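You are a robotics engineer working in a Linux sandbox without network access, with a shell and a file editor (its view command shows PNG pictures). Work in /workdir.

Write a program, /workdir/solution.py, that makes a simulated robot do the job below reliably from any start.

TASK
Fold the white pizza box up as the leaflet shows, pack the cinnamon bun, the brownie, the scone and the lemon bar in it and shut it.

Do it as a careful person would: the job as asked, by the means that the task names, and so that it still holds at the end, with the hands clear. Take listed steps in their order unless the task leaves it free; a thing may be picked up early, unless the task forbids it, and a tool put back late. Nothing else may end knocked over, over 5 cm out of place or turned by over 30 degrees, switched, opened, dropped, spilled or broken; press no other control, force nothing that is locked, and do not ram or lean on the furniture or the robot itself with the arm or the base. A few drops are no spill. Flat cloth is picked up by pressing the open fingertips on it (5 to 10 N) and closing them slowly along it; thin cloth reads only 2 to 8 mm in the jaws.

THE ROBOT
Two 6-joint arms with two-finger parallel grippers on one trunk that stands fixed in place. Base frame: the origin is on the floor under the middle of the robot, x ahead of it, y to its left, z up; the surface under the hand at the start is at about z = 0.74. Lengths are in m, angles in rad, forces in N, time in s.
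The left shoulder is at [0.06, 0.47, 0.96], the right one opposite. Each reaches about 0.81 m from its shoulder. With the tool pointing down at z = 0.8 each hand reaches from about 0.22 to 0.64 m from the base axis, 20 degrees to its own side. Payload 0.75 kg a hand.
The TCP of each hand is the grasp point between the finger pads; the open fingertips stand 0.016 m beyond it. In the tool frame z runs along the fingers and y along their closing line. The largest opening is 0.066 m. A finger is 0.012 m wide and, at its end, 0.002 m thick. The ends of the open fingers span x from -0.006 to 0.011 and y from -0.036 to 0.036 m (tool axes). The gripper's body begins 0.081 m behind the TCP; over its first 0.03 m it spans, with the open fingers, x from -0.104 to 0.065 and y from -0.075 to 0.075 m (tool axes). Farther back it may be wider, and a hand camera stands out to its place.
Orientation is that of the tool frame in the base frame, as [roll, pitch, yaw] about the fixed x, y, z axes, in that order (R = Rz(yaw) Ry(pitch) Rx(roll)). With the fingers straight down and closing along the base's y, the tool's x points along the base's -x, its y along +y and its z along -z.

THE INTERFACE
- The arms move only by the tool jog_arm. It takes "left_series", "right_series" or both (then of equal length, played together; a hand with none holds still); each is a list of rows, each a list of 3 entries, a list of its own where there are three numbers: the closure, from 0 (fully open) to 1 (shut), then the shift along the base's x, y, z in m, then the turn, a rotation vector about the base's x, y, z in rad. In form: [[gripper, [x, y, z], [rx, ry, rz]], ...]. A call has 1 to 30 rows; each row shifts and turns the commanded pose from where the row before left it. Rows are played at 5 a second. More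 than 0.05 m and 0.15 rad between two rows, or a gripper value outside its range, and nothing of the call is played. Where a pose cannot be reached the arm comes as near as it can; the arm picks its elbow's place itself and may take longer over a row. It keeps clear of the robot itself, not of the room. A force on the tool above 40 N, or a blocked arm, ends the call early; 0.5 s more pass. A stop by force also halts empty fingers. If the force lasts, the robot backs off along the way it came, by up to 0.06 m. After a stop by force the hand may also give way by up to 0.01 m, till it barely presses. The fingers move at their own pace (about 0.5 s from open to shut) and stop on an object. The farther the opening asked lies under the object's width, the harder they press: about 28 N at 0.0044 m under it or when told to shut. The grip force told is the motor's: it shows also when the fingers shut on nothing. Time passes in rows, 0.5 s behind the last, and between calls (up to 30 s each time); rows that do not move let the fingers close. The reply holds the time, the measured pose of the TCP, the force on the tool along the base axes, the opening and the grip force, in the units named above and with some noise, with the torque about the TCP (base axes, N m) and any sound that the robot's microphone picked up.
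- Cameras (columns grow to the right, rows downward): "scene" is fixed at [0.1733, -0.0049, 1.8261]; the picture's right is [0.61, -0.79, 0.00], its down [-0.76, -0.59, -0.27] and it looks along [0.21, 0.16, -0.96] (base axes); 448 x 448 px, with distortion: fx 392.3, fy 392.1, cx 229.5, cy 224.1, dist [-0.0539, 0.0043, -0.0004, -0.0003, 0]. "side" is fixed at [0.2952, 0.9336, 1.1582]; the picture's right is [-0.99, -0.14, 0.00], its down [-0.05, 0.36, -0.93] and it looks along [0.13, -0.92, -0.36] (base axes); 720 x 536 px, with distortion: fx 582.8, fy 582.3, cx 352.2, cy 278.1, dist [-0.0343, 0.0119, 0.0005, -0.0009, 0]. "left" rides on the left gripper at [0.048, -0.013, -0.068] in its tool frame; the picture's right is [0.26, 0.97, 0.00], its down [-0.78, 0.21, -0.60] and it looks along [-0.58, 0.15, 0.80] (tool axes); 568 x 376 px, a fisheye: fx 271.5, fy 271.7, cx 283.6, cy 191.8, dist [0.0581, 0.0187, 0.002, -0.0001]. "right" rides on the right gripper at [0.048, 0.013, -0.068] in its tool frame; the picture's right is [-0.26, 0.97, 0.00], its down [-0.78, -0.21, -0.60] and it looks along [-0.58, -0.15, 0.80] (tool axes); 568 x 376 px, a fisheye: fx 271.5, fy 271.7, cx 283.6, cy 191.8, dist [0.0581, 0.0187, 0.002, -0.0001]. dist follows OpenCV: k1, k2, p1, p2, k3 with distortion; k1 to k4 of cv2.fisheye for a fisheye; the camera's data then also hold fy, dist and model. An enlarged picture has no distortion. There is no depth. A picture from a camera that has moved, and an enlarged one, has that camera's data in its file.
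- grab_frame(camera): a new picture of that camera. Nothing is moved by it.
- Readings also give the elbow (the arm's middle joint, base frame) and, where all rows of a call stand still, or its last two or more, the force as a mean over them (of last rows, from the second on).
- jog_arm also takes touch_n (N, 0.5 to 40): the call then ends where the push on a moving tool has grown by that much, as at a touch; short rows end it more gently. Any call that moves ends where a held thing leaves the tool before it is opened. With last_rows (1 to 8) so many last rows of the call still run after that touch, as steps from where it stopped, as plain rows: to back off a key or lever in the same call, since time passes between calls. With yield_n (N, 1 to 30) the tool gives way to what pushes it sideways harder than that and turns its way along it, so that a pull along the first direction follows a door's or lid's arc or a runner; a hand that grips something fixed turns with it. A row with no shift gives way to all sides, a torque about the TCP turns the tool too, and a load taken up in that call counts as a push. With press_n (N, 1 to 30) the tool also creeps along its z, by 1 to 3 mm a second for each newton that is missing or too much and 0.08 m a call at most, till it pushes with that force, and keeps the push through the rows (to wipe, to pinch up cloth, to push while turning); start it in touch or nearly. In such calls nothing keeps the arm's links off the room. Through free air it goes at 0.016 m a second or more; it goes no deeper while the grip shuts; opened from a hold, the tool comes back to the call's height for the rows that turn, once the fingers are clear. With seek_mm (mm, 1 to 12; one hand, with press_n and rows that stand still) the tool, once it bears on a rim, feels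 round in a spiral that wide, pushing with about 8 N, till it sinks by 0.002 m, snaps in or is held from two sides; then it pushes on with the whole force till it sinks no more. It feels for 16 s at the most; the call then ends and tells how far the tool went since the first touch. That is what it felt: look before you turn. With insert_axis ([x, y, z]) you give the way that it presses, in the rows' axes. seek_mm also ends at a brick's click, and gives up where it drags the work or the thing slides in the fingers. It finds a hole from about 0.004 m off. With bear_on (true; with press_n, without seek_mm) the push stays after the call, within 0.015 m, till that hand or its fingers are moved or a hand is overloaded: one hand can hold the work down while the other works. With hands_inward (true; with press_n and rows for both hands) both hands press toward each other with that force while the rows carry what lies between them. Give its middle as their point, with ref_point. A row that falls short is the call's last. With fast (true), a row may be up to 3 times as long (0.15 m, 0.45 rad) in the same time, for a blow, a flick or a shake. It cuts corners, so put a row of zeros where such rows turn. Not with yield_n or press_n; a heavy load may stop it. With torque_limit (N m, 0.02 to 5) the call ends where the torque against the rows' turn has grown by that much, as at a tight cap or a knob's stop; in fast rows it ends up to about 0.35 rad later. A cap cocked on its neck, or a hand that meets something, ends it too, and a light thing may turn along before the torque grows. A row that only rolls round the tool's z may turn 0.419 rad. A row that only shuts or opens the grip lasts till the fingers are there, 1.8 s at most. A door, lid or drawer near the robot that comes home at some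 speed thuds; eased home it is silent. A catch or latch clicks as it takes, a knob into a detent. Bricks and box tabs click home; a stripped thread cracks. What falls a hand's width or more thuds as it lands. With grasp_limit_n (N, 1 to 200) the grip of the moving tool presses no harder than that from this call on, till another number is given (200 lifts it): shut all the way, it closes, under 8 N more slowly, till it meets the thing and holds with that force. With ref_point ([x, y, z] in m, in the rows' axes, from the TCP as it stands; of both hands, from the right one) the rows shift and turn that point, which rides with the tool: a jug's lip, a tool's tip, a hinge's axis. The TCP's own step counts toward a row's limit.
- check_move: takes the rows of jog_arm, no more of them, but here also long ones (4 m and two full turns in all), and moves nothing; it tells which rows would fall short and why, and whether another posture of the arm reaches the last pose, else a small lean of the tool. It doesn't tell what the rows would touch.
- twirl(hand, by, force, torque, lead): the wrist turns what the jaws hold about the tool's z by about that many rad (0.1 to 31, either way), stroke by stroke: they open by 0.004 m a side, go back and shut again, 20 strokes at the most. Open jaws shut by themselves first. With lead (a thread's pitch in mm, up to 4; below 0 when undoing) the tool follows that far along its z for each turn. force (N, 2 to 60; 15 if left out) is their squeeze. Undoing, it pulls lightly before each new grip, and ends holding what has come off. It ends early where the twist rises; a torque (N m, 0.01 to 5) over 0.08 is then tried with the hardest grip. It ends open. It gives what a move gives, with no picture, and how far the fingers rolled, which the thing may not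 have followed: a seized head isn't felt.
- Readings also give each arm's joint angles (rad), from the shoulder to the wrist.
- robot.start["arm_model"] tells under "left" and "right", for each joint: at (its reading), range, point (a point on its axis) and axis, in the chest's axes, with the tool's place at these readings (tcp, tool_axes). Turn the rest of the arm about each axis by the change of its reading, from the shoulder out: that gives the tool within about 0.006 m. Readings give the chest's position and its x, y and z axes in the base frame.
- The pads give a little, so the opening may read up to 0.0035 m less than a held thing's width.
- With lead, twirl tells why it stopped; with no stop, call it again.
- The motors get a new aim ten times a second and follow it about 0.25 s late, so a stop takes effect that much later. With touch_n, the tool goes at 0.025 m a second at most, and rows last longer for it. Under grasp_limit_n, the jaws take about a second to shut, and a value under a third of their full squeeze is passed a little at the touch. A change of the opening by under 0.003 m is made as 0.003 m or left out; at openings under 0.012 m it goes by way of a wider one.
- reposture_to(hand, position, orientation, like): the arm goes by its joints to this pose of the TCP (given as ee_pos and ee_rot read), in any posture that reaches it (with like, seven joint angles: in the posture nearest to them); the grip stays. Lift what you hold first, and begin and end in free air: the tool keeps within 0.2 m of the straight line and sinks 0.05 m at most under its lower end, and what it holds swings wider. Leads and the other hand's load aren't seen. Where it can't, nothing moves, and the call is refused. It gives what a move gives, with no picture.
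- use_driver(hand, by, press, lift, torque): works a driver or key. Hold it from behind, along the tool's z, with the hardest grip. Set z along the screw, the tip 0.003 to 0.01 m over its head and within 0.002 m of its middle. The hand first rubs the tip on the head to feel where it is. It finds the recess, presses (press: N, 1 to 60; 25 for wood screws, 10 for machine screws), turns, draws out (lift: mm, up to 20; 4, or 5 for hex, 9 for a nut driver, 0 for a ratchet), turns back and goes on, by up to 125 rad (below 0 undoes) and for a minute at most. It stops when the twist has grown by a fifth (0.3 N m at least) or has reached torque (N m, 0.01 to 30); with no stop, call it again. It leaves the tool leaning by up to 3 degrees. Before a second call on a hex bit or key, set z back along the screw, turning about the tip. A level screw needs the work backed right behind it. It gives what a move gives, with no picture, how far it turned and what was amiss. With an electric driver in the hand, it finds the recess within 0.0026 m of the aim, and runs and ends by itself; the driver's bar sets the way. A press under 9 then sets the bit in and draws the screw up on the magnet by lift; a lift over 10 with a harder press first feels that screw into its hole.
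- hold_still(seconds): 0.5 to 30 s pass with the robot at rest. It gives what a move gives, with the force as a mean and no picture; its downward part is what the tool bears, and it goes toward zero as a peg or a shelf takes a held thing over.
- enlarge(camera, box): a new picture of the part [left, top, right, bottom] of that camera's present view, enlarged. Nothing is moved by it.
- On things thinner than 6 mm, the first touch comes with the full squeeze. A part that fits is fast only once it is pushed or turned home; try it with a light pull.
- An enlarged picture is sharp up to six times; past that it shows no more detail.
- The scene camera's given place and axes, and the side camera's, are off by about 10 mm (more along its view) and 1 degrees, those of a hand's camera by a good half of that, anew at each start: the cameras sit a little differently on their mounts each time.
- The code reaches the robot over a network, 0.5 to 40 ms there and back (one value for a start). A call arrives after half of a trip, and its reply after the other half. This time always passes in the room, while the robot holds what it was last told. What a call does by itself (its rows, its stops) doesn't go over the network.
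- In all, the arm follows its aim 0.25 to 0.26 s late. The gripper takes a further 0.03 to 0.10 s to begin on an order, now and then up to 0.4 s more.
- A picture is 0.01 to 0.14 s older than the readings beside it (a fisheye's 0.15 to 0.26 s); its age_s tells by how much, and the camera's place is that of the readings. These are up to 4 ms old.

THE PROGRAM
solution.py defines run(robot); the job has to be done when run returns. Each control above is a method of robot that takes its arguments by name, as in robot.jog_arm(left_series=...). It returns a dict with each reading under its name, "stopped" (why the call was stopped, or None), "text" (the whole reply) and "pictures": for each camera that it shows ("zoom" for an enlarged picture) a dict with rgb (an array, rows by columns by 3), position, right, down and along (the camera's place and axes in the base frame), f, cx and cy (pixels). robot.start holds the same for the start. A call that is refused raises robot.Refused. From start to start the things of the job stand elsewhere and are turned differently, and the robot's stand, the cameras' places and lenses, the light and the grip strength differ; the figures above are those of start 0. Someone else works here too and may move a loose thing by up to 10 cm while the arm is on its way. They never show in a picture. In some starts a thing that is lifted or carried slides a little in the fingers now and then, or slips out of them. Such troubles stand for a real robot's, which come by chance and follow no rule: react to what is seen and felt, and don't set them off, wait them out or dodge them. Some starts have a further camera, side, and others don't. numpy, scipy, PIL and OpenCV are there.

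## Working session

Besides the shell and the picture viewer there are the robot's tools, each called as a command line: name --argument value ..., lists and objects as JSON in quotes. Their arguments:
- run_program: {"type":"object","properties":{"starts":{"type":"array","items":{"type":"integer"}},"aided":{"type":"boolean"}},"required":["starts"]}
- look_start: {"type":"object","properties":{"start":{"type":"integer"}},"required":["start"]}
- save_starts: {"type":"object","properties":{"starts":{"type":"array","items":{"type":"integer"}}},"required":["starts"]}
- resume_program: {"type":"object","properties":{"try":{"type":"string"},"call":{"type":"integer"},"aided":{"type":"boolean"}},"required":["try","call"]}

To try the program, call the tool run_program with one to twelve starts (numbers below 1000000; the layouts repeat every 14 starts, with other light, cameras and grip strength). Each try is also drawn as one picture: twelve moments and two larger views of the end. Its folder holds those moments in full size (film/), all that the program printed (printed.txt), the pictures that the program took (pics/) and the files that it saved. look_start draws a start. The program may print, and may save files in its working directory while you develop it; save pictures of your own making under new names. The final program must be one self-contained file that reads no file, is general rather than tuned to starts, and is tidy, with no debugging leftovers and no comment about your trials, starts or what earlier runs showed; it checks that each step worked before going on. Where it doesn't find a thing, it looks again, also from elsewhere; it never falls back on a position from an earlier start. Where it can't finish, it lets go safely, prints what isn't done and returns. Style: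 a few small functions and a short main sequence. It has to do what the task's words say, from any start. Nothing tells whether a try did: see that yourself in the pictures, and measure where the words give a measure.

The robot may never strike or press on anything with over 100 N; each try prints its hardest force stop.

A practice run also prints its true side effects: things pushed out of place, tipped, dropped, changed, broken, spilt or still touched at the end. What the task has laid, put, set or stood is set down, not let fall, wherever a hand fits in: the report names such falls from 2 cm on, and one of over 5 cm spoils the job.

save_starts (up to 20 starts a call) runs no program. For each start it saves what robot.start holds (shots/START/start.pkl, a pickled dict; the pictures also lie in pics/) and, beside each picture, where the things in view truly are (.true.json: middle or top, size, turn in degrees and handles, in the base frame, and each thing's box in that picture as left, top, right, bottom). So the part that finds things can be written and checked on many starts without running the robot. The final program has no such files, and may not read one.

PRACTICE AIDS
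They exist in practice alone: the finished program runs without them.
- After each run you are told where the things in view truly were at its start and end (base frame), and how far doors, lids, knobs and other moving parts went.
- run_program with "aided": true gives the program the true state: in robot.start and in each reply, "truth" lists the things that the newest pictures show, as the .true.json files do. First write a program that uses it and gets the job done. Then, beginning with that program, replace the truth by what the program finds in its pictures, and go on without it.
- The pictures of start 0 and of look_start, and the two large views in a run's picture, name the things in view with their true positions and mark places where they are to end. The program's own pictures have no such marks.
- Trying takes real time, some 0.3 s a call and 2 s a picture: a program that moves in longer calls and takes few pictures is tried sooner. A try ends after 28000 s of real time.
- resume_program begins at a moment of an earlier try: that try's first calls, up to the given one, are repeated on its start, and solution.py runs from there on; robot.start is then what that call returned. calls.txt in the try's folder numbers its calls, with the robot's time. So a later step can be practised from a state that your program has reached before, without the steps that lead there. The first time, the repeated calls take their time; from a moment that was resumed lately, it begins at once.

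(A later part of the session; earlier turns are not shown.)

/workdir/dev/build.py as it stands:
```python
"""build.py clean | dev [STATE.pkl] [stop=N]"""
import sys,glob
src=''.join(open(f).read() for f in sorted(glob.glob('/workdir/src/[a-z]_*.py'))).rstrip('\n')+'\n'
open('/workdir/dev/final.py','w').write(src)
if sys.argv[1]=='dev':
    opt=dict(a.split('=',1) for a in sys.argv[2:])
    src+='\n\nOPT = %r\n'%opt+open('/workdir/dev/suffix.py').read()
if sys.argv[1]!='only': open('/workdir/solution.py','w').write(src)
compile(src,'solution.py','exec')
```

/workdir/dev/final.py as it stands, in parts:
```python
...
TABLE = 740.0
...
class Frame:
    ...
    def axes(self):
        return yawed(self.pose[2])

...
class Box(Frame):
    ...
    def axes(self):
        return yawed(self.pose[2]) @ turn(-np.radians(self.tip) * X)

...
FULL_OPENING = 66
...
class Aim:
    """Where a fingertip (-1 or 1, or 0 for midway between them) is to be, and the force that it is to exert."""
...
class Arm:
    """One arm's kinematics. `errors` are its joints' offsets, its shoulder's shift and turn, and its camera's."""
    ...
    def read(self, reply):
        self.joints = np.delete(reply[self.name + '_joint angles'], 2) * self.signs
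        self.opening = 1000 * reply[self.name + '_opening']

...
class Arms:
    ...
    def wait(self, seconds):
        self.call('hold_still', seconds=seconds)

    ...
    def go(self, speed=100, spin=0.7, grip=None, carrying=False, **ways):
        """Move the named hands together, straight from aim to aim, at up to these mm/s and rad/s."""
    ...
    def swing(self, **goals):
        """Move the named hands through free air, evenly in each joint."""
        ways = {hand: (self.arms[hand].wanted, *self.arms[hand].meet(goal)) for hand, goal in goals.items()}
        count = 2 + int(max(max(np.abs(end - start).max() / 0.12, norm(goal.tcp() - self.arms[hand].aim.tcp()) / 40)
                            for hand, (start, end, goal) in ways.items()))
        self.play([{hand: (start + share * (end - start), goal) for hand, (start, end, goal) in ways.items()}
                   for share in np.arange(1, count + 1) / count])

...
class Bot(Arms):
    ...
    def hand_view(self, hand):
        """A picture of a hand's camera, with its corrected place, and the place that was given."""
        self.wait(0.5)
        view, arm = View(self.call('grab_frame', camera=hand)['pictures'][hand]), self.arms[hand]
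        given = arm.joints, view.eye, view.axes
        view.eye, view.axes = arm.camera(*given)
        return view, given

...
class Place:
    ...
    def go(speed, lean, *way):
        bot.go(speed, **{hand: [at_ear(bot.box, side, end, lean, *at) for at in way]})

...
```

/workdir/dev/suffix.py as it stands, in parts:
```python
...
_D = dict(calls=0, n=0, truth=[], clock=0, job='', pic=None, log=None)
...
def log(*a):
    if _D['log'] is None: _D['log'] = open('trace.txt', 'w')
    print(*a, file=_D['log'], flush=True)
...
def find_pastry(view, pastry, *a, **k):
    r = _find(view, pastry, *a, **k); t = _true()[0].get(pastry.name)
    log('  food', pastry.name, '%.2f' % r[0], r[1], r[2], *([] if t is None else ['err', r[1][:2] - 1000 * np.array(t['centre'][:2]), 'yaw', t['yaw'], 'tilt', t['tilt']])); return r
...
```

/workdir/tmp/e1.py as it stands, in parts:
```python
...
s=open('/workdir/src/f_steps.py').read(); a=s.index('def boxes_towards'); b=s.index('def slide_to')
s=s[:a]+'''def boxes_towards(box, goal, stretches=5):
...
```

View /workdir/tmp/m180.png

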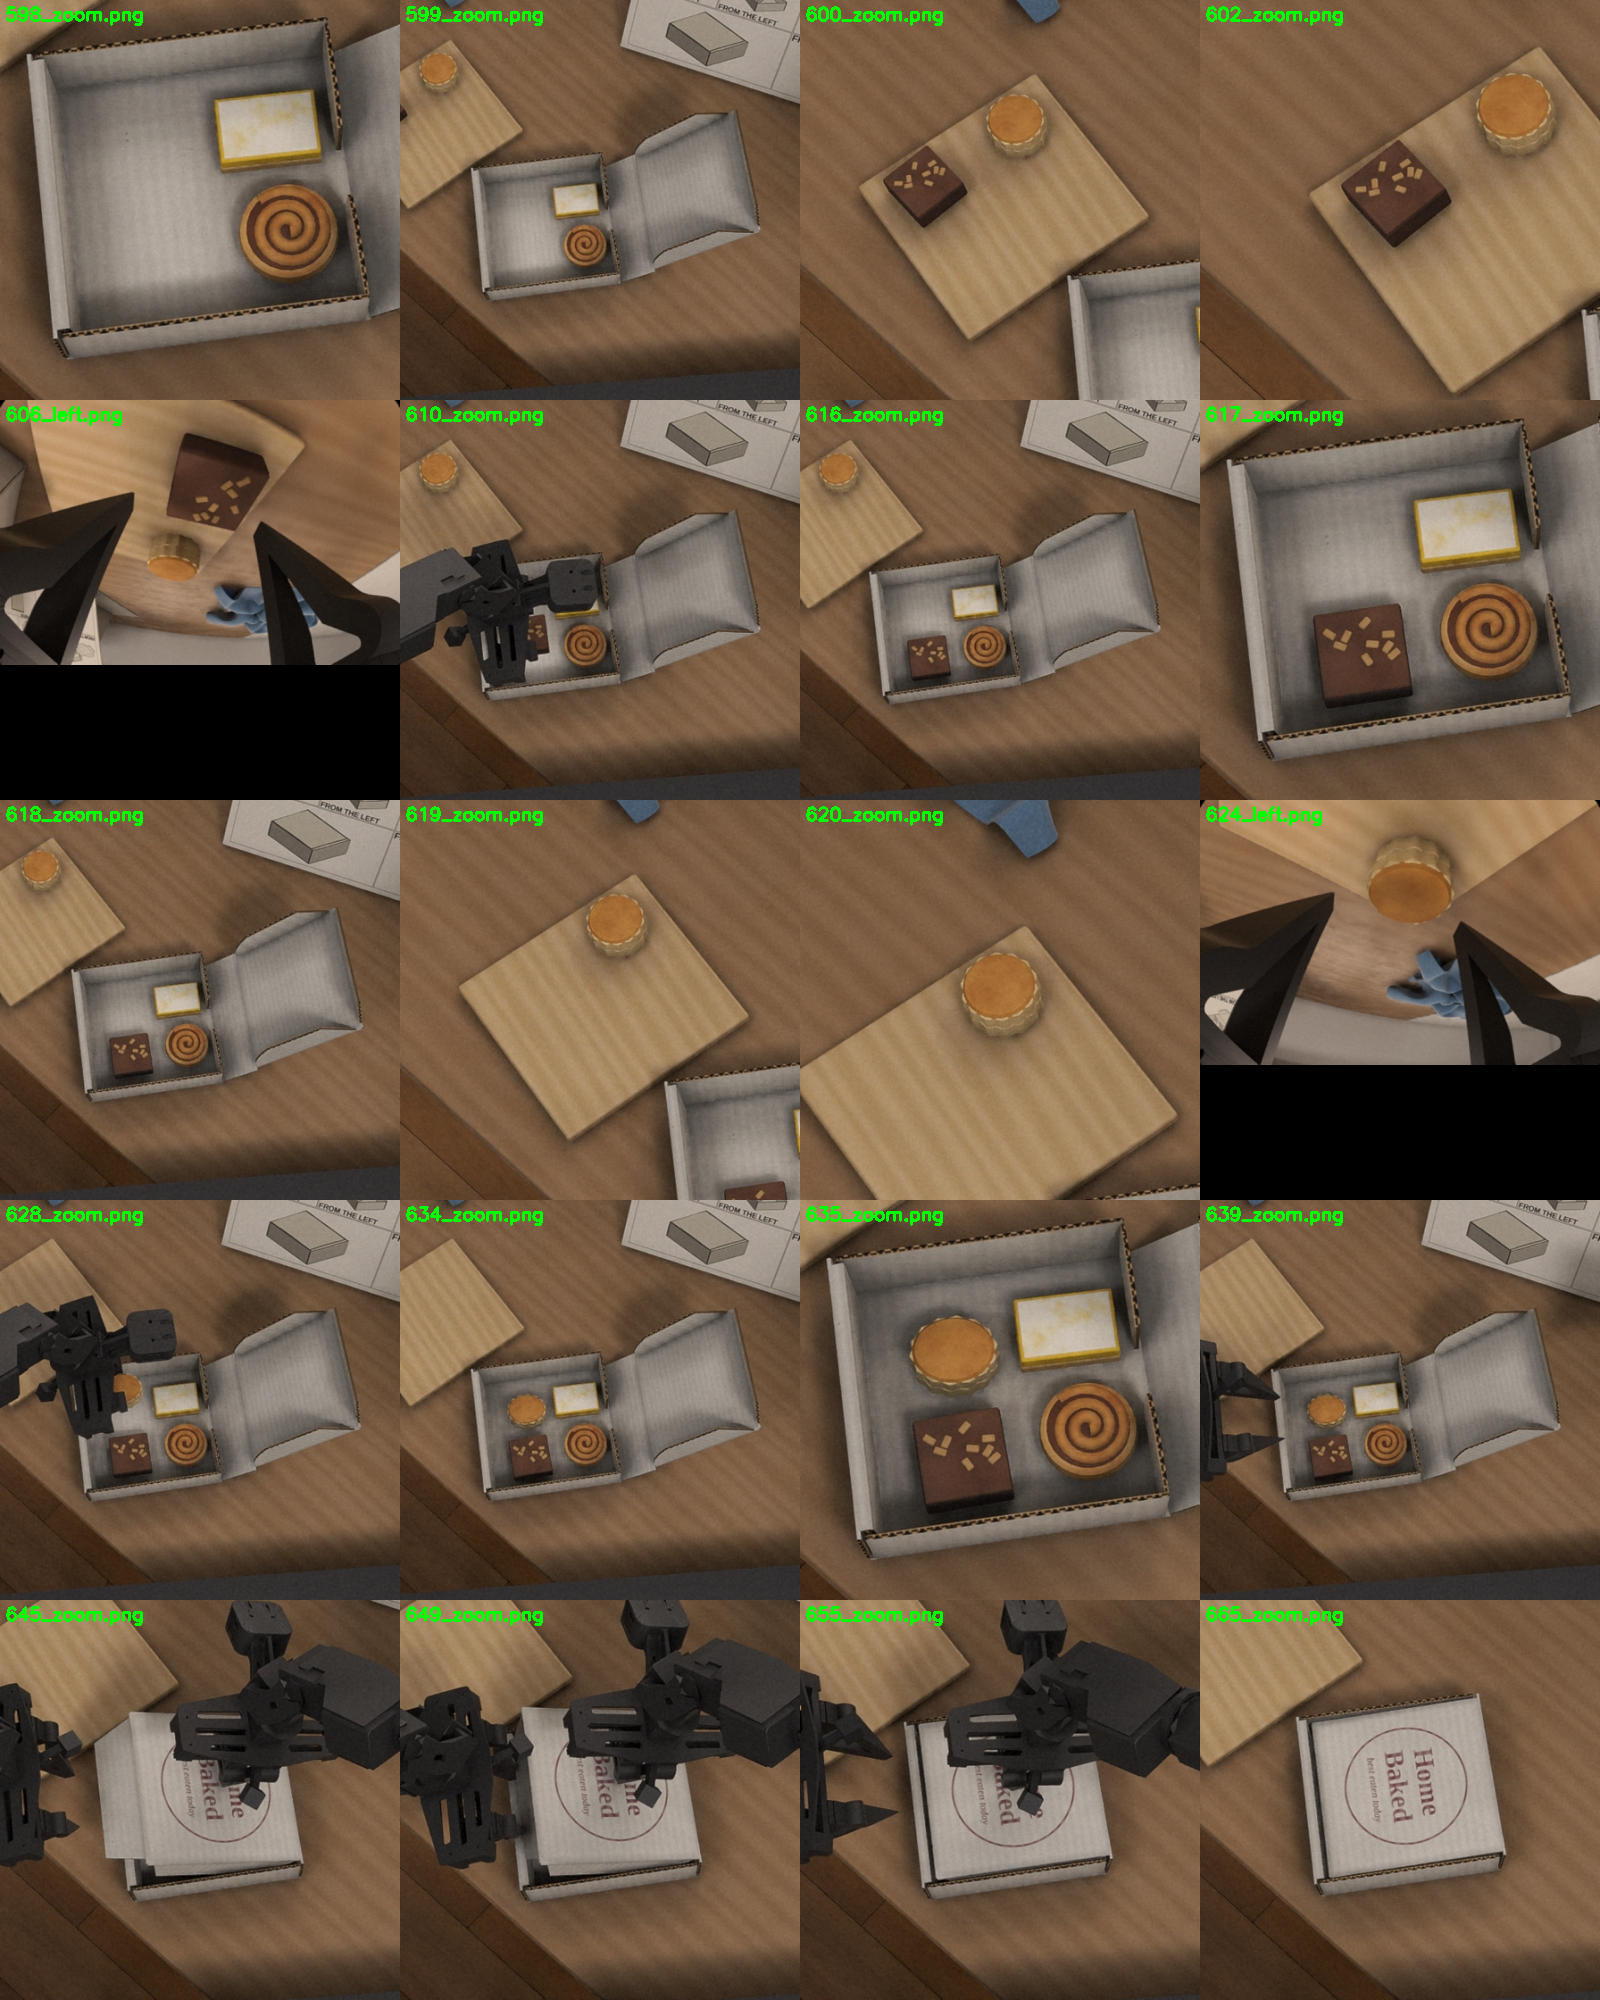

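View /workdir/tmp/m.png

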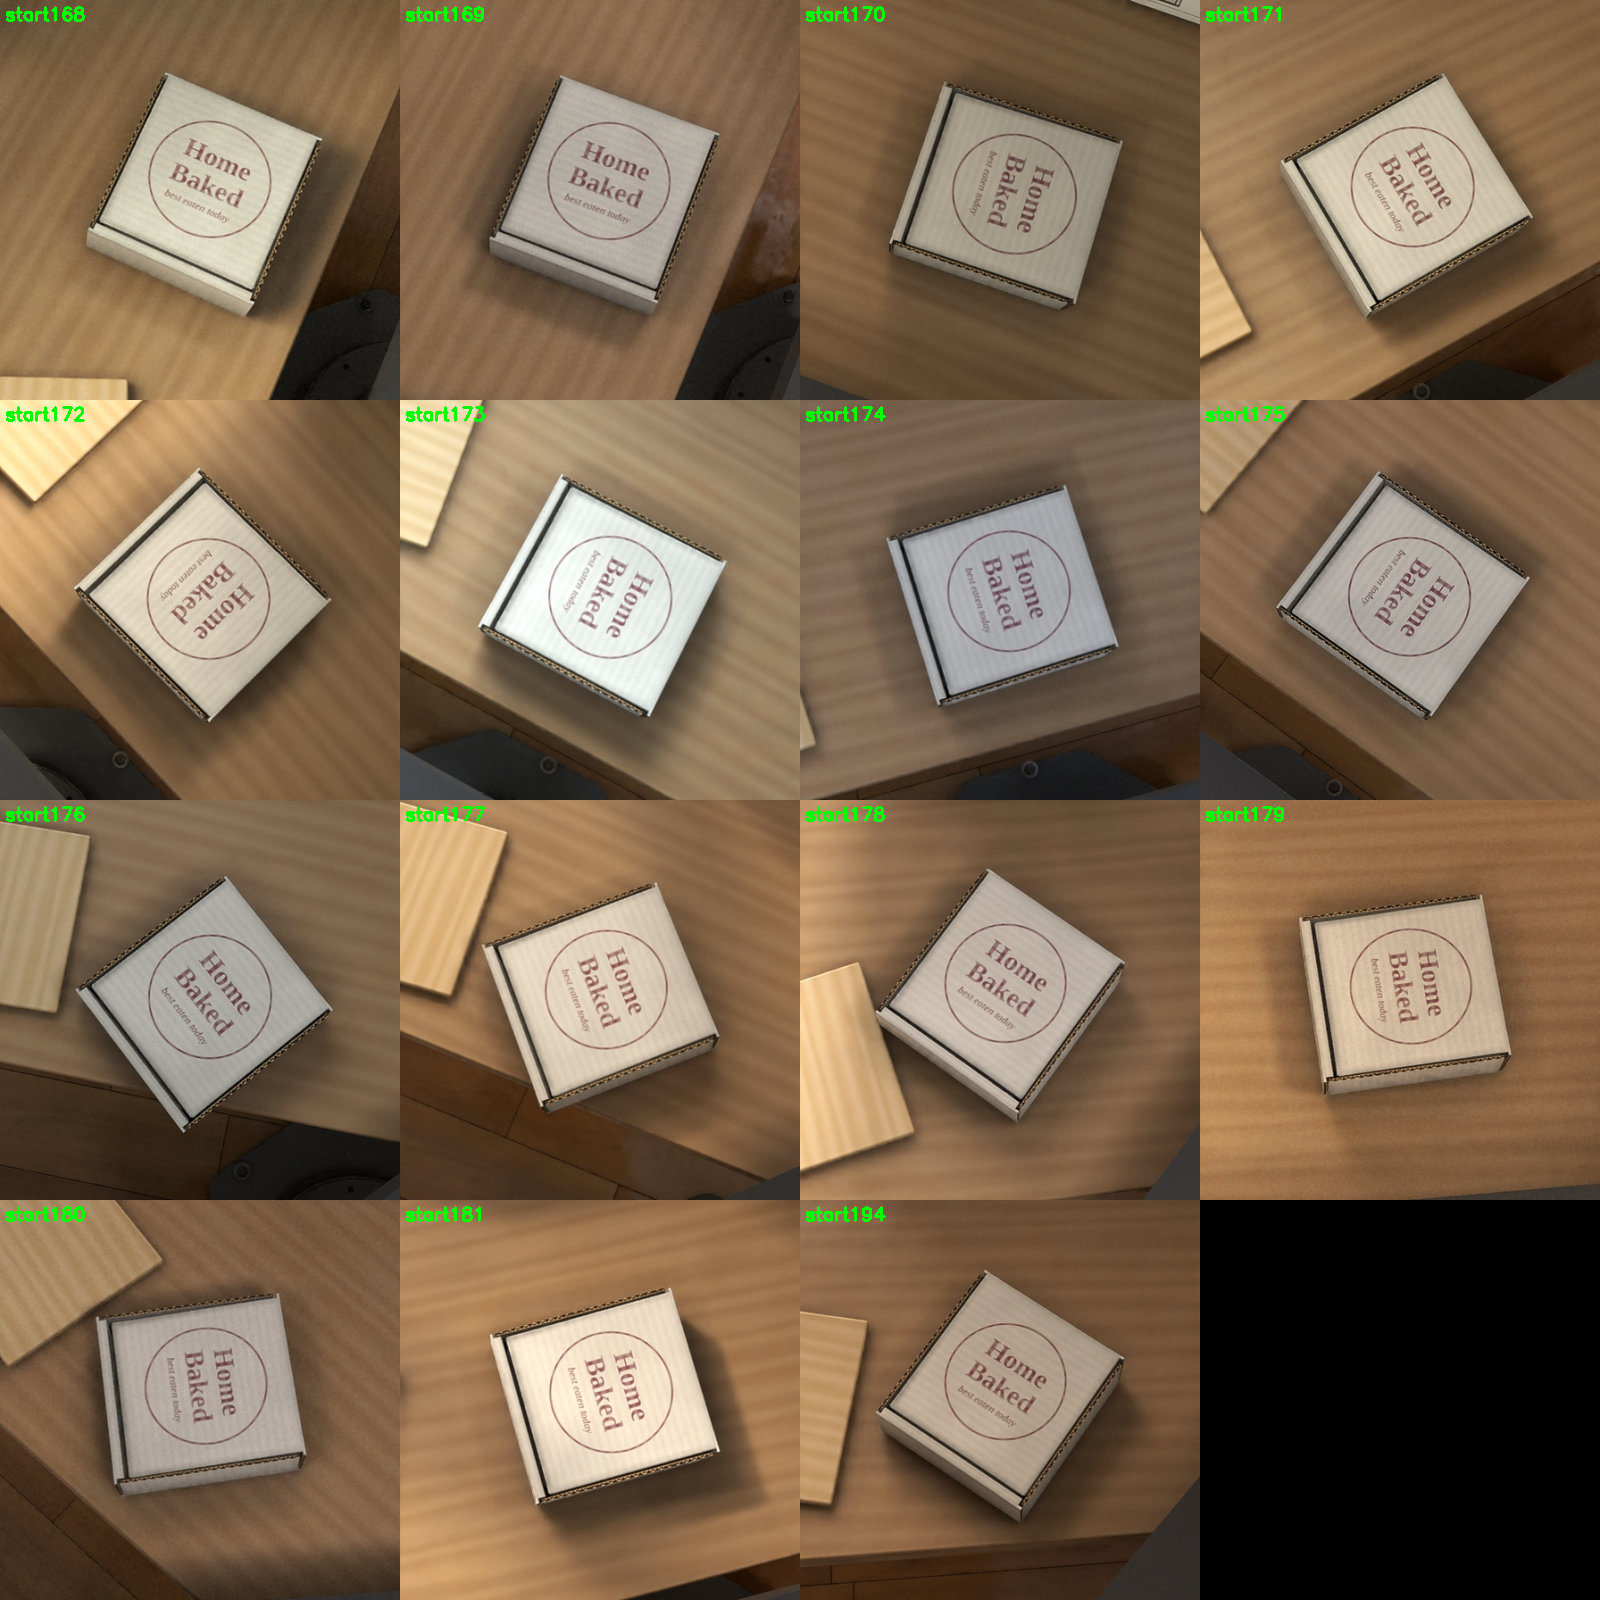

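```bash
cd /workdir; python3 - <<'E'
import glob,re,os
for run in sorted(glob.glob('runs/06[2-9]*')+glob.glob('runs/07[0-3]*')):
    try: L=open(run+'/trace.txt').read().split('\n')
    except: continue
    job=0; out={}
    for l in L:
        if l.startswith('JOB'): job=int(l.split()[1])
        if 19<=job<=22:
            m=re.match(r'c\d+ \d+s (take|carry|pack|grasp\w*):\d+ \| l .* o([\d.]+)',l)
            if m: out.setdefault(job,[]).append(m[2])
    if out: print(os.path.basename(run),' | '.join(' '.join(v[2:-1][:7]) for v in out.values()))
E
echo; python3 - <<'E'
import glob,os
for run in sorted(glob.glob('/workdir/runs/07[4578]*')+glob.glob('/workdir/runs/08*')):
    C=[l.split() for l in open(run+'/calls.txt')]; C=[(int(c[0]),float(c[1]),c[3]) for c in C if len(c)>3]
    d=[round(C[k+2][1]-C[k+1][1],1) for k in range(200,len(C)-3) if C[k][2]=='grab_frame' and C[k-1][2]=='hold_still' and C[k+1][2]=='jog_arm' and C[k+2][2]=='jog_arm']
    print(os.path.basename(run)[4:],d,end='; ')
E
```

```text
062_start28 65.9 46.0 46.0 46.0 60.8 | 65.9 37.1 37.1 37.1 44.9 | 65.5 46.4 46.0 46.0 55.4 | 65.9 14.0 65.9
062_start29 65.9 46.2 46.2 46.2 61.4 | 65.9 37.4 37.4 37.4 45.1 | 65.9 46.6 46.6 46.6 54.8 | 65.5 42.5 42.5 42.5 55.5
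062_start30 66.0 51.7 48.2 48.0 60.9 | 66.0 37.2 37.0 37.0 45.1 | 65.6 45.8 45.8 45.8 54.8 | 65.8 42.2 42.2 42.2 56.3
062_start31 65.5 47.6 47.6 47.6 61.6 | 65.9 37.4 37.4 37.4 45.2 | 65.5 48.0 48.0 48.0 55.0 | 65.9 42.1 42.1 42.1 56.2
063_start32 66.0 43.6 43.6 43.6 43.6 60.7 | 65.7 36.6 36.6 36.6 36.6 44.6 | 65.7 40.9 40.9 40.6 40.9 54.8 | 65.7 13.9 65.7 39.9 39.9 39.9 39.9
063_start33 66.1 46.4 46.1 46.1 46.1 46.1 61.2 | 66.1 37.1 37.1 37.1 37.1 45.2 | 66.1 40.6 40.6 40.6 40.6 55.4 | 66.1 41.5 41.5 41.5 41.5 56.3
063_start34 66.0 47.7 47.7 47.7 47.7 60.6 | 65.7 36.9 36.9 36.9 36.9 45.0 | 66.0 42.6 42.6 42.6 42.6 54.6 | 65.7 40.8 40.8 40.8 40.8 55.8
063_start39 65.6 45.1 45.1 45.1 45.1 61.0 | 66.0 37.1 37.1 37.1 37.1 45.1 | 66.0 41.5 41.5 41.5 41.5 55.4 | 66.0 42.2 42.2 42.2 42.2 56.1
063_start41 65.7 48.1 47.7 47.7 47.7 60.6 | 65.7 37.0 37.0 37.0 37.0 45.0 | 65.9 41.4 41.4 41.4 41.4 55.5 | 65.9 42.4 42.4 42.4 42.4 56.2
063_start44 65.8 47.5 47.5 47.5 47.5 61.5 | 66.0 36.9 36.9 36.9 36.9 44.9 | 65.9 42.0 41.9 41.9 41.9 54.9 | 65.9 42.5 42.3 42.3 42.3 56.4
064_start35 66.0 46.2 46.2 46.2 46.2 61.2 | 66.0 37.0 36.7 36.7 36.7 44.9 | 65.8 14.1 65.8 42.7 42.7 42.7 42.7 | 66.0 42.7 42.2 42.2 42.2 56.1
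064_start41 65.9 46.2 46.2 46.2 46.2 61.2 | 65.9 0.0 65.7 14.1 65.7 37.2 37.2 | 65.9 42.2 42.0 42.0 42.0 54.9 | 65.9 40.5 40.5 40.5 40.5 55.5
064_start42 66.0 0.4 66.0 14.1 66.0 46.2 46.2 | 65.8 37.2 37.2 37.2 37.2 45.1 | 66.0 42.7 42.7 42.7 42.7 54.6 | 65.6 42.9 42.7 42.7 42.7 55.7
066_start23 0.0 65.9 48.0 48.0 48.0 48.0 60.8 | 0.0 65.9 54.6 54.6 54.6 54.6 62.8 | 0.0 65.5 42.9 42.9 42.9 42.1 55.0 | 0.0 65.5 42.1 42.1 42.1 42.1 56.2
066_start26 0.0 66.0 41.8 41.8 41.8 41.8 60.9 | 0.0 66.0 37.1 37.1 37.1 37.1 44.9 | 0.0 66.0 41.8 41.8 41.8 41.8 54.7 | 0.0 66.0 40.5 40.5 40.5 40.5 56.4
067_start36 0.0 66.0 44.0 43.9 43.9 43.9 60.9 | 0.0 66.0 53.9 53.9 53.9 53.9 62.9 | 0.0 66.0 41.0 41.0 41.0 41.0 54.9 | 0.0 66.0 41.1 41.1 41.1 41.1 56.1
067_start45 0.0 66.0 44.9 44.9 44.9 44.9 60.9 | 0.0 65.8 36.7 36.7 36.7 36.7 44.9 | 0.0 65.8 41.7 41.0 41.0 41.0 55.1 | 0.0 66.0 43.3 43.3 43.3 43.3 56.4
067_start46 0.0 66.1 46.7 45.5 45.5 45.5 61.5 | 0.0 66.1 37.1 37.1 37.1 37.1 45.2 | 0.0 66.1 42.6 42.6 42.6 42.6 54.5 | 0.0 65.5 43.8 43.8 43.8 43.8 55.7
067_start47 0.0 65.9 42.9
067_start48 0.0 65.9 44.2 44.2 44.2 44.2 61.2 | 0.0 65.9 37.1 37.1 37.1 37.1 45.1 | 0.0 65.9 42.0 42.0 42.0 42.0 55.0 | 0.0 65.9 42.7 42.7 42.7 42.7 55.7
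067_start49 0.0 66.0 44.6 44.4 44.4 44.4 60.5 | 0.0 65.5 37.4 37.2 37.2 37.2 45.4 | 0.0 66.0 40.8 40.8 40.8 40.8 54.7 | 0.0 65.8 41.0 41.0 41.0 41.0 55.9
068_start51 0.0 66.0 44.5 44.5 44.5 44.5 60.5 | 0.0 65.6 54.2 54.2 54.2 54.2 63.2 | 0.0 66.0 42.3 42.3 42.3 42.3 55.3 | 0.0 66.0 43.5 43.5 43.5 43.5 55.6
068_start52 0.0 65.7 46.5 44.9 44.9 44.9 61.1 | 0.0 65.7 54.5 54.5 54.5 54.5 63.4 | 0.0 66.0 42.2 42.2 42.2 42.2 55.4 | 0.0 66.0 39.3 39.3 39.3 39.3 56.4
068_start53 0.0 66.1 47.3 47.3 47.3 47.3 61.2 | 0.0 57.1 36.8 36.8 36.8 36.8 44.7 | 0.0 65.8 41.8 41.8 41.8 41.8 54.8 | 0.0 65.8 40.6 40.6 40.6 40.6 55.7
069_start55 0.0 66.1 46.7 45.8 45.8 45.8 60.9 | 0.0 56.8 37.4 37.4 37.4 37.4 45.2 | 0.0 66.1 42.3 42.3 41.8 41.8 54.8 | 0.0 65.8 42.6 42.6 42.6 42.6 55.7
069_start58 0.0 65.6 43.2 44.3 44.3 44.3 61.3 | 0.0 57.3 36.3 36.3 36.3 36.3 45.3 | 0.0 66.0 39.4 39.4 39.4 39.4 55.4 | 0.0 66.0 43.2 43.2 43.2 43.2 56.2
069_start61 0.0 65.9 48.3 48.1 48.1 48.1 61.2 | 0.0 57.2 36.7 36.7 36.7 36.7 44.6 | 0.0 65.5 39.9 39.9 39.9 39.9 54.9 | 0.0 65.9 40.1 40.1 40.1 40.1 56.0
070_start38 0.0 66.0 44.0 44.0 44.0 44.0 61.2 | 0.0 66.0 55.2 55.0 55.0 55.0 62.8 | 0.0 65.8 40.6 39.0 39.0 39.0 55.0 | 0.0 66.0 41.0 40.8 40.8 40.8 56.0
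070_start54 0.0 65.8 47.6 47.0 47.0 47.0 61.1 | 0.0 57.1 36.8 36.8 36.8 36.8 44.8 | 0.0 65.8 41.8 41.8 41.8 41.8 54.7 | 0.0 65.8 41.2 41.2 41.2 41.2 56.2
070_start64 0.0 66.1 46.8 46.8 46.8 46.8 60.8 | 0.0 65.8 53.8 53.8 53.8 53.8 63.0 | 0.0 65.8 43.1 42.8 42.8 42.8 54.9 | 0.0 65.8 42.0 42.0 42.0 42.0 56.0
070_start65 0.0 65.8 45.1 45.1 45.1 45.1 61.0 | 0.0 66.1 55.2 54.9 54.9 54.9 63.0 | 0.0 66.1 42.0 42.0 42.0 42.0 54.9 | 0.0 66.1 43.4 43.1 43.1 43.1 56.3
070_start66 0.0 65.9 48.1 0.0 0.0 0.0 0.0
070_start80 0.0 65.7 47.2 46.7 46.7 46.7 60.8 | 0.0 65.7 54.6 54.5 54.5 54.5 63.4 | 0.0 65.9 41.6 41.6 41.6 41.6 54.6 | 0.0 65.9 42.8 42.8 42.8 42.6 55.8
073_start54 0.0 65.8 47.6 47.5 47.5 47.5 60.5 | 0.0 55.4 37.4 37.4 37.4 37.4 45.4 | 0.0 66.0 42.6 39.5 39.5 39.5 55.4 | 0.0 66.0 42.1 42.1 42.1 42.1 56.2

start140 [4.1, 4.4, 4.1, 4.4]; start141 [4.3, 3.7, 4.0, 3.9]; start142 [4.1, 4.0, 4.2, 4.4]; start143 [4.0, 1.0, 3.8, 4.4, 4.0]; start144 [3.8, 4.0, 4.0, 4.6]; start145 [4.0, 3.9, 4.0, 4.5]; start146 [3.6, 3.7, 4.1, 3.9]; start147 [3.9, 3.7, 4.1, 4.2]; start148 [3.7, 3.3, 4.6, 4.0]; start149 [4.1, 3.4, 3.4, 3.7, 3.9]; start150 [3.4, 3.5, 3.9, 4.2]; start151 [4.2, 3.8, 4.3, 4.0]; start152 [3.7, 3.5, 3.7, 3.8]; start153 [3.7, 3.7, 4.1, 4.4]; start154 [3.7, 3.7, 4.3, 4.2]; start155 [4.1, 3.7, 4.4, 9.1]; start156 [3.9, 4.2, 4.1, 4.3, 3.9]; start157 [3.6, 3.9, 3.9, 3.9]; start158 [4.1, 3.8, 4.1, 4.7]; start159 [3.9, 3.9, 3.7, 4.6]; start160 [4.4, 3.9, 3.9, 4.3]; start161 [4.4, 0.9, 3.7, 4.1, 4.7]; start162 [3.6, 3.4, 3.9, 4.3]; start163 [4.1, 3.2, 3.9, 4.2]; start164 [4.2, 3.4, 4.2, 4.3]; start165 [3.9, 4.2, 4.4, 4.8]; start166 [0.9, 3.8, 3.7, 3.9, 4.6]; start167 []; start168 [3.5, 3.7, 3.7, 4.0]; start169 [4.0, 3.6, 4.3, 4.3]; start170 [4.2, 4.0, 4.4, 4.2]; start171 [4.5, 3.9,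 4.1, 4.6]; start172 [3.6, 3.7, 0.9, 4.4, 4.4]; start173 [3.3, 4.1, 4.1, 4.9]; start174 [4.3, 3.5, 0.9, 4.0, 4.0]; start175 [3.8, 4.1, 3.8, 4.5]; start176 [3.8, 3.4, 3.7, 4.5]; start177 [1.0, 3.9, 3.3, 4.2, 4.2]; start178 [3.5, 3.3, 4.2, 4.4]; start179 [3.6, 3.8, 1.9, 4.1, 4.5]; start180 [3.5, 3.7, 3.7, 4.5]; start181 [3.9, 4.0, 4.1, 4.4]; start194 [3.9, 3.6, 4.0, 4.9]; 
```

```bash
cd /workdir; grep -rn -i 'broken\|dent\|squash' --include=*.md --include=notes* . 2>/dev/null | head; ls; sed -n '/^JOB 22/,/^JOB 23/p' runs/070_start54/trace.txt | cut -c1-200
```

```text
dev
pics
runs
shots
solution.py
src
src_071
src_074
src_077
src_080
start0
tmp
JOB 22 pack the scone call 455 895s
  pic 106 call 456 scene look:715
  L106 [371.6 -30.6   1.7] moved [ 0.1 -0.1  0. ] mis 0.02 err [ 0.6 -0.6  0.7]  back=41/? FW=99/92 1.1s
  pic 107 call 457 scene locate:1399
  food scone 0.97 [596.5  94.4 750. ] 0 err [-0.5  1.4] yaw -130.0 tilt 0
  food scone 0.96 [596.5  93.4 750. ] 0 err [-0.5  0.4] yaw -130.0 tilt 0
c458 901s pack:1439 | l e[0 0 0] F[10 -7  0] o65.8
c459 902s pack:1440 | l e[0 0 0] F[-1  1 -1] o65.8
c460 903s pack:1441 | l e[ 1 -1 -1] F[ 0  0 -2] o65.8 | r e[-1  0 -3] F[0 0 0] o0.0
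  pic 108 call 461 left pack:1441
  food scone 0.93 [596.5  94.4 750. ] 0 err [-0.5  1.4] yaw -130.0 tilt 0
c462 904s pack:1446 | l e[-1 -1  2] F[-2  1 -2] o65.8
c463 908s pack:1447 | l e[-2  2 -3] F[ 2 -2 -1] o41.2
c464 910s pack:1451 | l e[-4 -1 -1] F[-6  8  2] o41.2
  pic 109 call 465 scene look:715
  L109 [371.8 -30.5   1.7] moved [ 0.2  0.  -0.1] mis 0.02 err [ 0.8 -0.5  0.7]  0.6s
c466 912s pack:1454 | l e[-2 -1  0] F[ 1  0 -3] o41.2
c467 913s pack:1455 | l e[-1 -1  1] F[-1  1 -1] o41.2
c468 916s pack:1461 | l e[ 1 -1  0] F[0 0 4] o56.2
c469 919s pack:1462 | l e[-1 -1  1] F[-1  2 -2] o56.2
c470 920s reposture:585 | l e[-1 -1  0] F[-1  1 -2] o56.2
  pic 110 call 471 scene look:715
  L110 [374.3 -29.5   0.8] moved [ 2.4  1.  -0.9] mis 0.02 err [ 0.3 -0.5  0.8]  FW=99/92 0.9s
  pic 111 call 472 scene locate:1399
  food scone 0.96 [399.8  -5.5 750. ] 0 err [-3.2 -0.5] yaw 176.0 tilt 0
  food scone 0.96 [401.8  -5.5 743. ] 0 err [-1.2 -0.5] yaw 176.0 tilt 0
JOB 23 shut the lid call 472 920s
```

```bash
cd /workdir; for r in $(ls -d runs/0[3-6]* | awk -F_ '!s[$1]++'); do g=$(grep -n -E 'grip=[0-9.]+' $r/solution.py | grep -v 'grip=200\|grip=12\|grip=9' | head -2 | cut -c1-150 | tr '\n' '#'); [ -n "$g" ] && echo "$(basename $r) $g"; done | awk '{k=$0; sub(/^[^ ]+ [0-9]+:/,"",k); if (k!=p) print; p=k}'; grep -n "^PASTRIES" -A5 runs/062_start28/solution.py | cut -c1-140;  grep -n "^def pack" -A42 runs/062_start28/solution.py | cut -c1-150; grep '^JOB \(19\|2[0-3]\)' runs/073_start54/trace.txt runs/070_start54/trace.txt runs/070_start64/trace.txt runs/070_start65/trace.txt
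```

```text
058_start15 1207:    bot.go(grip=4, left=[pick(10)] * 8)#
063_start32 1276:    bot.go(grip=4, left=[pick(9)] * 8)#
337:PASTRIES = [Pastry('cinnamon bun', 54, 54, 8, 0, (-27, -42)), Pastry('lemon bar', 56, 38, 17, 180, (35, -42)),
338-            Pastry('brownie', 48, 48, 12, 90, (-30, 25)), Pastry('scone', 49, 49, 23, 0, (30, 25))]
339-
340-
341-def pastry_patterns(pastry, yaw, step):
342-    """What the pastry's top looks like: on wood and, for the white lemon bar, on card too."""
1251:def pack(bot, pastry):
1252-    """Carry the pastry to its spot with a light grip, and set it down there."""
1253-    foot, yaw = locate(bot, pastry)
1254-    axes, axes_in_box = grip_axes(bot, pastry, foot, yaw)
1255-    bot.swing(left=Aim(foot + 80 * Z, axes, FULL_OPENING))
1256-    score, foot, yaw = find_pastry(bot.hand_view('left')[0], pastry, foot, 25, foot[2] - TABLE, 1)
1257-    if score < 0.5:
1258-        raise Failed(f'the {pastry.name} is not under the hand')
1259-    axes, axes_in_box = grip_axes(bot, pastry, foot, yaw)
1260-
1261-    def pick(height, opening=0):
1262-        return Aim(foot + height * Z, axes, opening)
1263-
1264-    def put(height, opening=0):
1265-        return bot.aim((*pastry.spot, CARD + height), axes_in_box, opening)
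1266-
1267-    bot.go(left=[pick(height, FULL_OPENING) for height in (45, 30, 10)])
1268-    bot.go(grip=4, left=[pick(10)] * 8)
1269-    bot.go(150, left=[pick(72), put(82), put(30)])
1270-    bot.go(40, left=put(9))
1271-    bot.go(left=[put(9, pastry.width + 7)] * 3 + [put(82, pastry.width + 7)])
1272-    bot.step_aside('left')
1273-    foot, _ = locate(bot, pastry)
1274-    return np.abs(bot.box.local(foot)[:2] - pastry.spot).max() < 15
1275-
1276-
1277-def shut(bot):
1278-    """Swing the lid down, tuck its flap in behind the front wall and press it home."""
1279-    def lid(sweep, push=0, along=75, off=0):
1280-        return behind_lid(bot.box, sweep, along, off, push)
1281-
1282-    def rim(y, z, lean, force=(0, 0)):
1283-        return bot.aim((0, y, z), leaning(0, -lean, -X), 50, force=(0, *force))
1284-
1285-    def edge(flap, push=0, off=0):
1286-        _, y, z = bot.box.altered(flap=flap).on('flap', [0, -325.8, 0])
1287-        return rim(y + 5 + off, z - 13, 18, (-push, 0))
1288-
1289-    start = bot.angle('back') + 0.7 * bot.angle('lid')
1290-    bot.swing(left=rim(75, 90, 45), right=lid(start, 0, 200, 35))
1291-    bot.confirm()
1292-    bot.go(grip=200, left=[rim(75, 57, 45), rim(75, 53, 45, (0, -6))], right=lid(start, 0, 128, 25))
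1293-    bot.go(120, right=[lid(sweep, 0, 128) for sweep in np.linspace(start, 85, 4)] + [lid(95, 0, 100), lid(103, 1, 80), lid(110, 1), lid(120, 2)])
runs/073_start54/trace.txt:JOB 19 pack the cinnamon bun call 397 0s
runs/073_start54/trace.txt:JOB 20 pack the lemon bar call 438 877s
runs/073_start54/trace.txt:JOB 21 pack the brownie call 472 936s
runs/073_start54/trace.txt:JOB 22 pack the scone call 506 996s
runs/073_start54/trace.txt:JOB 23 shut the lid call 540 1056s
runs/070_start54/trace.txt:JOB 19 pack the cinnamon bun call 397 794s
runs/070_start54/trace.txt:JOB 20 pack the lemon bar call 421 845s
runs/070_start54/trace.txt:JOB 21 pack the brownie call 438 870s
runs/070_start54/trace.txt:JOB 22 pack the scone call 455 895s
runs/070_start54/trace.txt:JOB 23 shut the lid call 472 920s
runs/070_start64/trace.txt:JOB 19 pack the cinnamon bun call 454 873s
runs/070_start64/trace.txt:JOB 20 pack the lemon bar call 478 912s
runs/070_start64/trace.txt:JOB 21 pack the brownie call 495 940s
runs/070_start64/trace.txt:JOB 22 pack the scone call 512 965s
runs/070_start64/trace.txt:JOB 23 shut the lid call 529 990s
runs/070_start65/trace.txt:JOB 19 pack the cinnamon bun call 408 823s
runs/070_start65/trace.txt:JOB 20 pack the lemon bar call 432 862s
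runs/070_start65/trace.txt:JOB 21 pack the brownie call 449 890s
runs/070_start65/trace.txt:JOB 22 pack the scone call 466 915s
runs/070_start65/trace.txt:JOB 23 shut the lid call 494 972sgrep: runs/065_start12/solution.py: No such file or directory
```

```bash
cd /workdir; cat >> dev/suffix.py <<'E'
_read2 = Arm.read
def _myread2(s, reply):
    _read2(s, reply); s.gf = reply[s.name + '_grip_force']
Arm.read = _myread2
if 'squeeze' in OPT:
    def take(bot, pastry, foot, axes, width):
        over = lambda h, o=min(width + 18, FULL_OPENING): Aim(foot + h * Z, axes, o)
        bot.swing(left=over(80)); bot.go(left=[over(50), over(36)])
        score, seen, _ = find_pastry(bot.hand_view('left')[0], pastry, foot, 25, foot[2] - TABLE, 1)
        foot = foot + ((seen - foot) @ axes)[1] * axes[:, 1]
        bot.go(left=[over(36), over(25), over(9)])
        def close(limit, o, n=4):
            t = _D['clock']; bot.go(grip=limit, left=[over(9, o)] * n); a = (bot.left.opening, bot.left.gf); t = _D['clock'] - t; bot.wait(1)
            log('SQ', pastry.name, 'limit', limit, 'ask %.1f' % o, '-> %.1f %.1fN' % a, 'then %.1f %.1fN' % (bot.left.opening, bot.left.gf), '%.1fs' % t)
        def opened(): bot.go(left=[over(9)] * 3)
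        for under in (-2, 1.5, 5, 8.5): close(4, width - under)
        for limit in (1, 1, 2, 2, 3, 3, 3):
            opened(); close(limit, 0, 8)
        for under in (4, 4, 6, 6):
            opened(); close(4, width - under, 6)
        opened(); close(2, 0, 8); close(3, 0); close(4, 0)
        opened(); close(1, 0, 8)
        opened(); close(3, width - 6, 6)
        return over(9, width - 6)
E
python3 dev/build.py dev squeeze=1 stop=23 state=/workdir/runs/070_start54/job19.state
```

```text
(no output)
```

resume_program --try "070_start54" --call 397 --aided true

```text
start 54: the program ran to its end; ended at 1520 s after 412 calls; force stops 0; side effects: none; picture: runs/083_start54/film.png
truly, at the start (base frame, m): white pizza box middle [0.332, -0.161, 0.741], turned 153.0 degrees; cinnamon bun middle [0.471, 0.129, 0.762], turned -150.0 degrees; white pizza box inside top [0.331, -0.163, 0.743], turned 153.0 degrees; brownie middle [0.549, 0.171, 0.761], turned -144.0 degrees; scone middle [0.596, 0.092, 0.763], turned -130.0 degrees; lemon bar middle [0.518, 0.049, 0.76], turned -65.0 degrees; white pizza box front wall middle [0.38, -0.065, 0.741], turned to -0.0 degrees (shut 90.0, open 0.0); white pizza box right side middle [0.241, -0.115, 0.741], turned to -0.0 degrees (shut 90.0, open 0.0); white pizza box wall top middle [0.393, -0.04, 0.741], turned to -0.0 degrees (shut 90.0, open 0.0); white pizza box right front ear middle [0.289, -0.019, 0.741], turned to -0.0 degrees (shut 90.0, open 0.0); white pizza box left side middle [0.423, -0.207, 0.741], turned to -0.0 degrees (shut 90.0, open 0.0); white pizza box inner wall middle [0.406, -0.014, 0.741], turned to 0.0 degrees (shut 90.0, open 0.0); white pizza box left front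 ear middle [0.471, -0.112, 0.741], turned to -0.0 degrees (shut 90.0, open 0.0); white pizza box back wall middle [0.283, -0.257, 0.741], turned to -0.0 degrees (shut 90.0, open 0.0); white pizza box right back ear middle [0.192, -0.21, 0.741], turned to 0.0 degrees (shut 90.0, open 0.0); white pizza box left back ear middle [0.374, -0.302, 0.741], turned to 0.0 degrees (shut 90.0, open 0.0)
truly, at the end (base frame, m): white pizza box middle [0.364, -0.031, 0.741], turned -177.0 degrees; cinnamon bun middle [0.34, -0.085, 0.755], turned 166.0 degrees; white pizza box inside top [0.364, -0.032, 0.743], turned -177.0 degrees; brownie middle [0.335, -0.014, 0.754], turned -179.0 degrees; scone middle [0.744, 0.231, 0.763], turned 3.0 degrees; lemon bar middle [0.398, -0.069, 0.753], turned -87.0 degrees; white pizza box lid flap middle [0.374, -0.253, 0.904], turned to 56.3 degrees (shut 90.0, open 0.0); white pizza box right lid wing middle [0.301, -0.196, 0.845], turned to 94.0 degrees (shut 90.0, open 0.0); white pizza box lid middle [0.372, -0.205, 0.829], turned to 7.1 degrees (shut 90.0, open 0.0); white pizza box left lid wing middle [0.442, -0.19, 0.845], turned to 92.0 degrees (shut 90.0, open 0.0); white pizza box right back ear middle [0.32, -0.112, 0.767], turned to 87.4 degrees (shut 90.0, open 0.0); white pizza box back wall middle [0.369, -0.132, 0.758], turned to 39.0 degrees (shut 90.0, open 0.0)
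truly, parts that move: white pizza box front wall turns from 90 (shut) to 0 (open) degrees: -0 at the start, -0 to 91.7 on the way, 89.5 at the end; white pizza box right side turns from 90 (shut) to 0 (open) degrees: -0 at the start, -0 to 154.7 on the way, 90.2 at the end; white pizza box wall top turns from 90 (shut) to 0 (open) degrees: -0 at the start, -0.1 to 96 on the way, 81.1 at the end; white pizza box right front ear turns from 90 (shut) to 0 (open) degrees: -0 at the start, -58.4 to 155.5 on the way, 89.6 at the end; white pizza box left side turns from 90 (shut) to 0 (open) degrees: -0 at the start, -0 to 158 on the way, 89.8 at the end; white pizza box inner wall turns from 90 (shut) to 0 (open) degrees: 0 at the start, 0 to 111.2 on the way, 98 at the end; white pizza box left front ear turns from 90 (shut) to 0 (open) degrees: -0 at the start, -68.4 to 157.1 on the way, 89.6 at the end; white pizza box back wall turns from 90 (shut) to 0 (open) degrees: -0 at the start, -2.2 to 40.7 on the way, 39 at the end
Could not pack the scone: the scone is not in the fingers.
Could not pack the scone: the scone is not to be seen.
Could not pack the scone: the scone is not to be seen.
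Could not pack the scone: the scone is not to be seen.
Could not pack the scone: the scone is not to be seen.
Not done: pack the scone; shut the lid; put the board back
```

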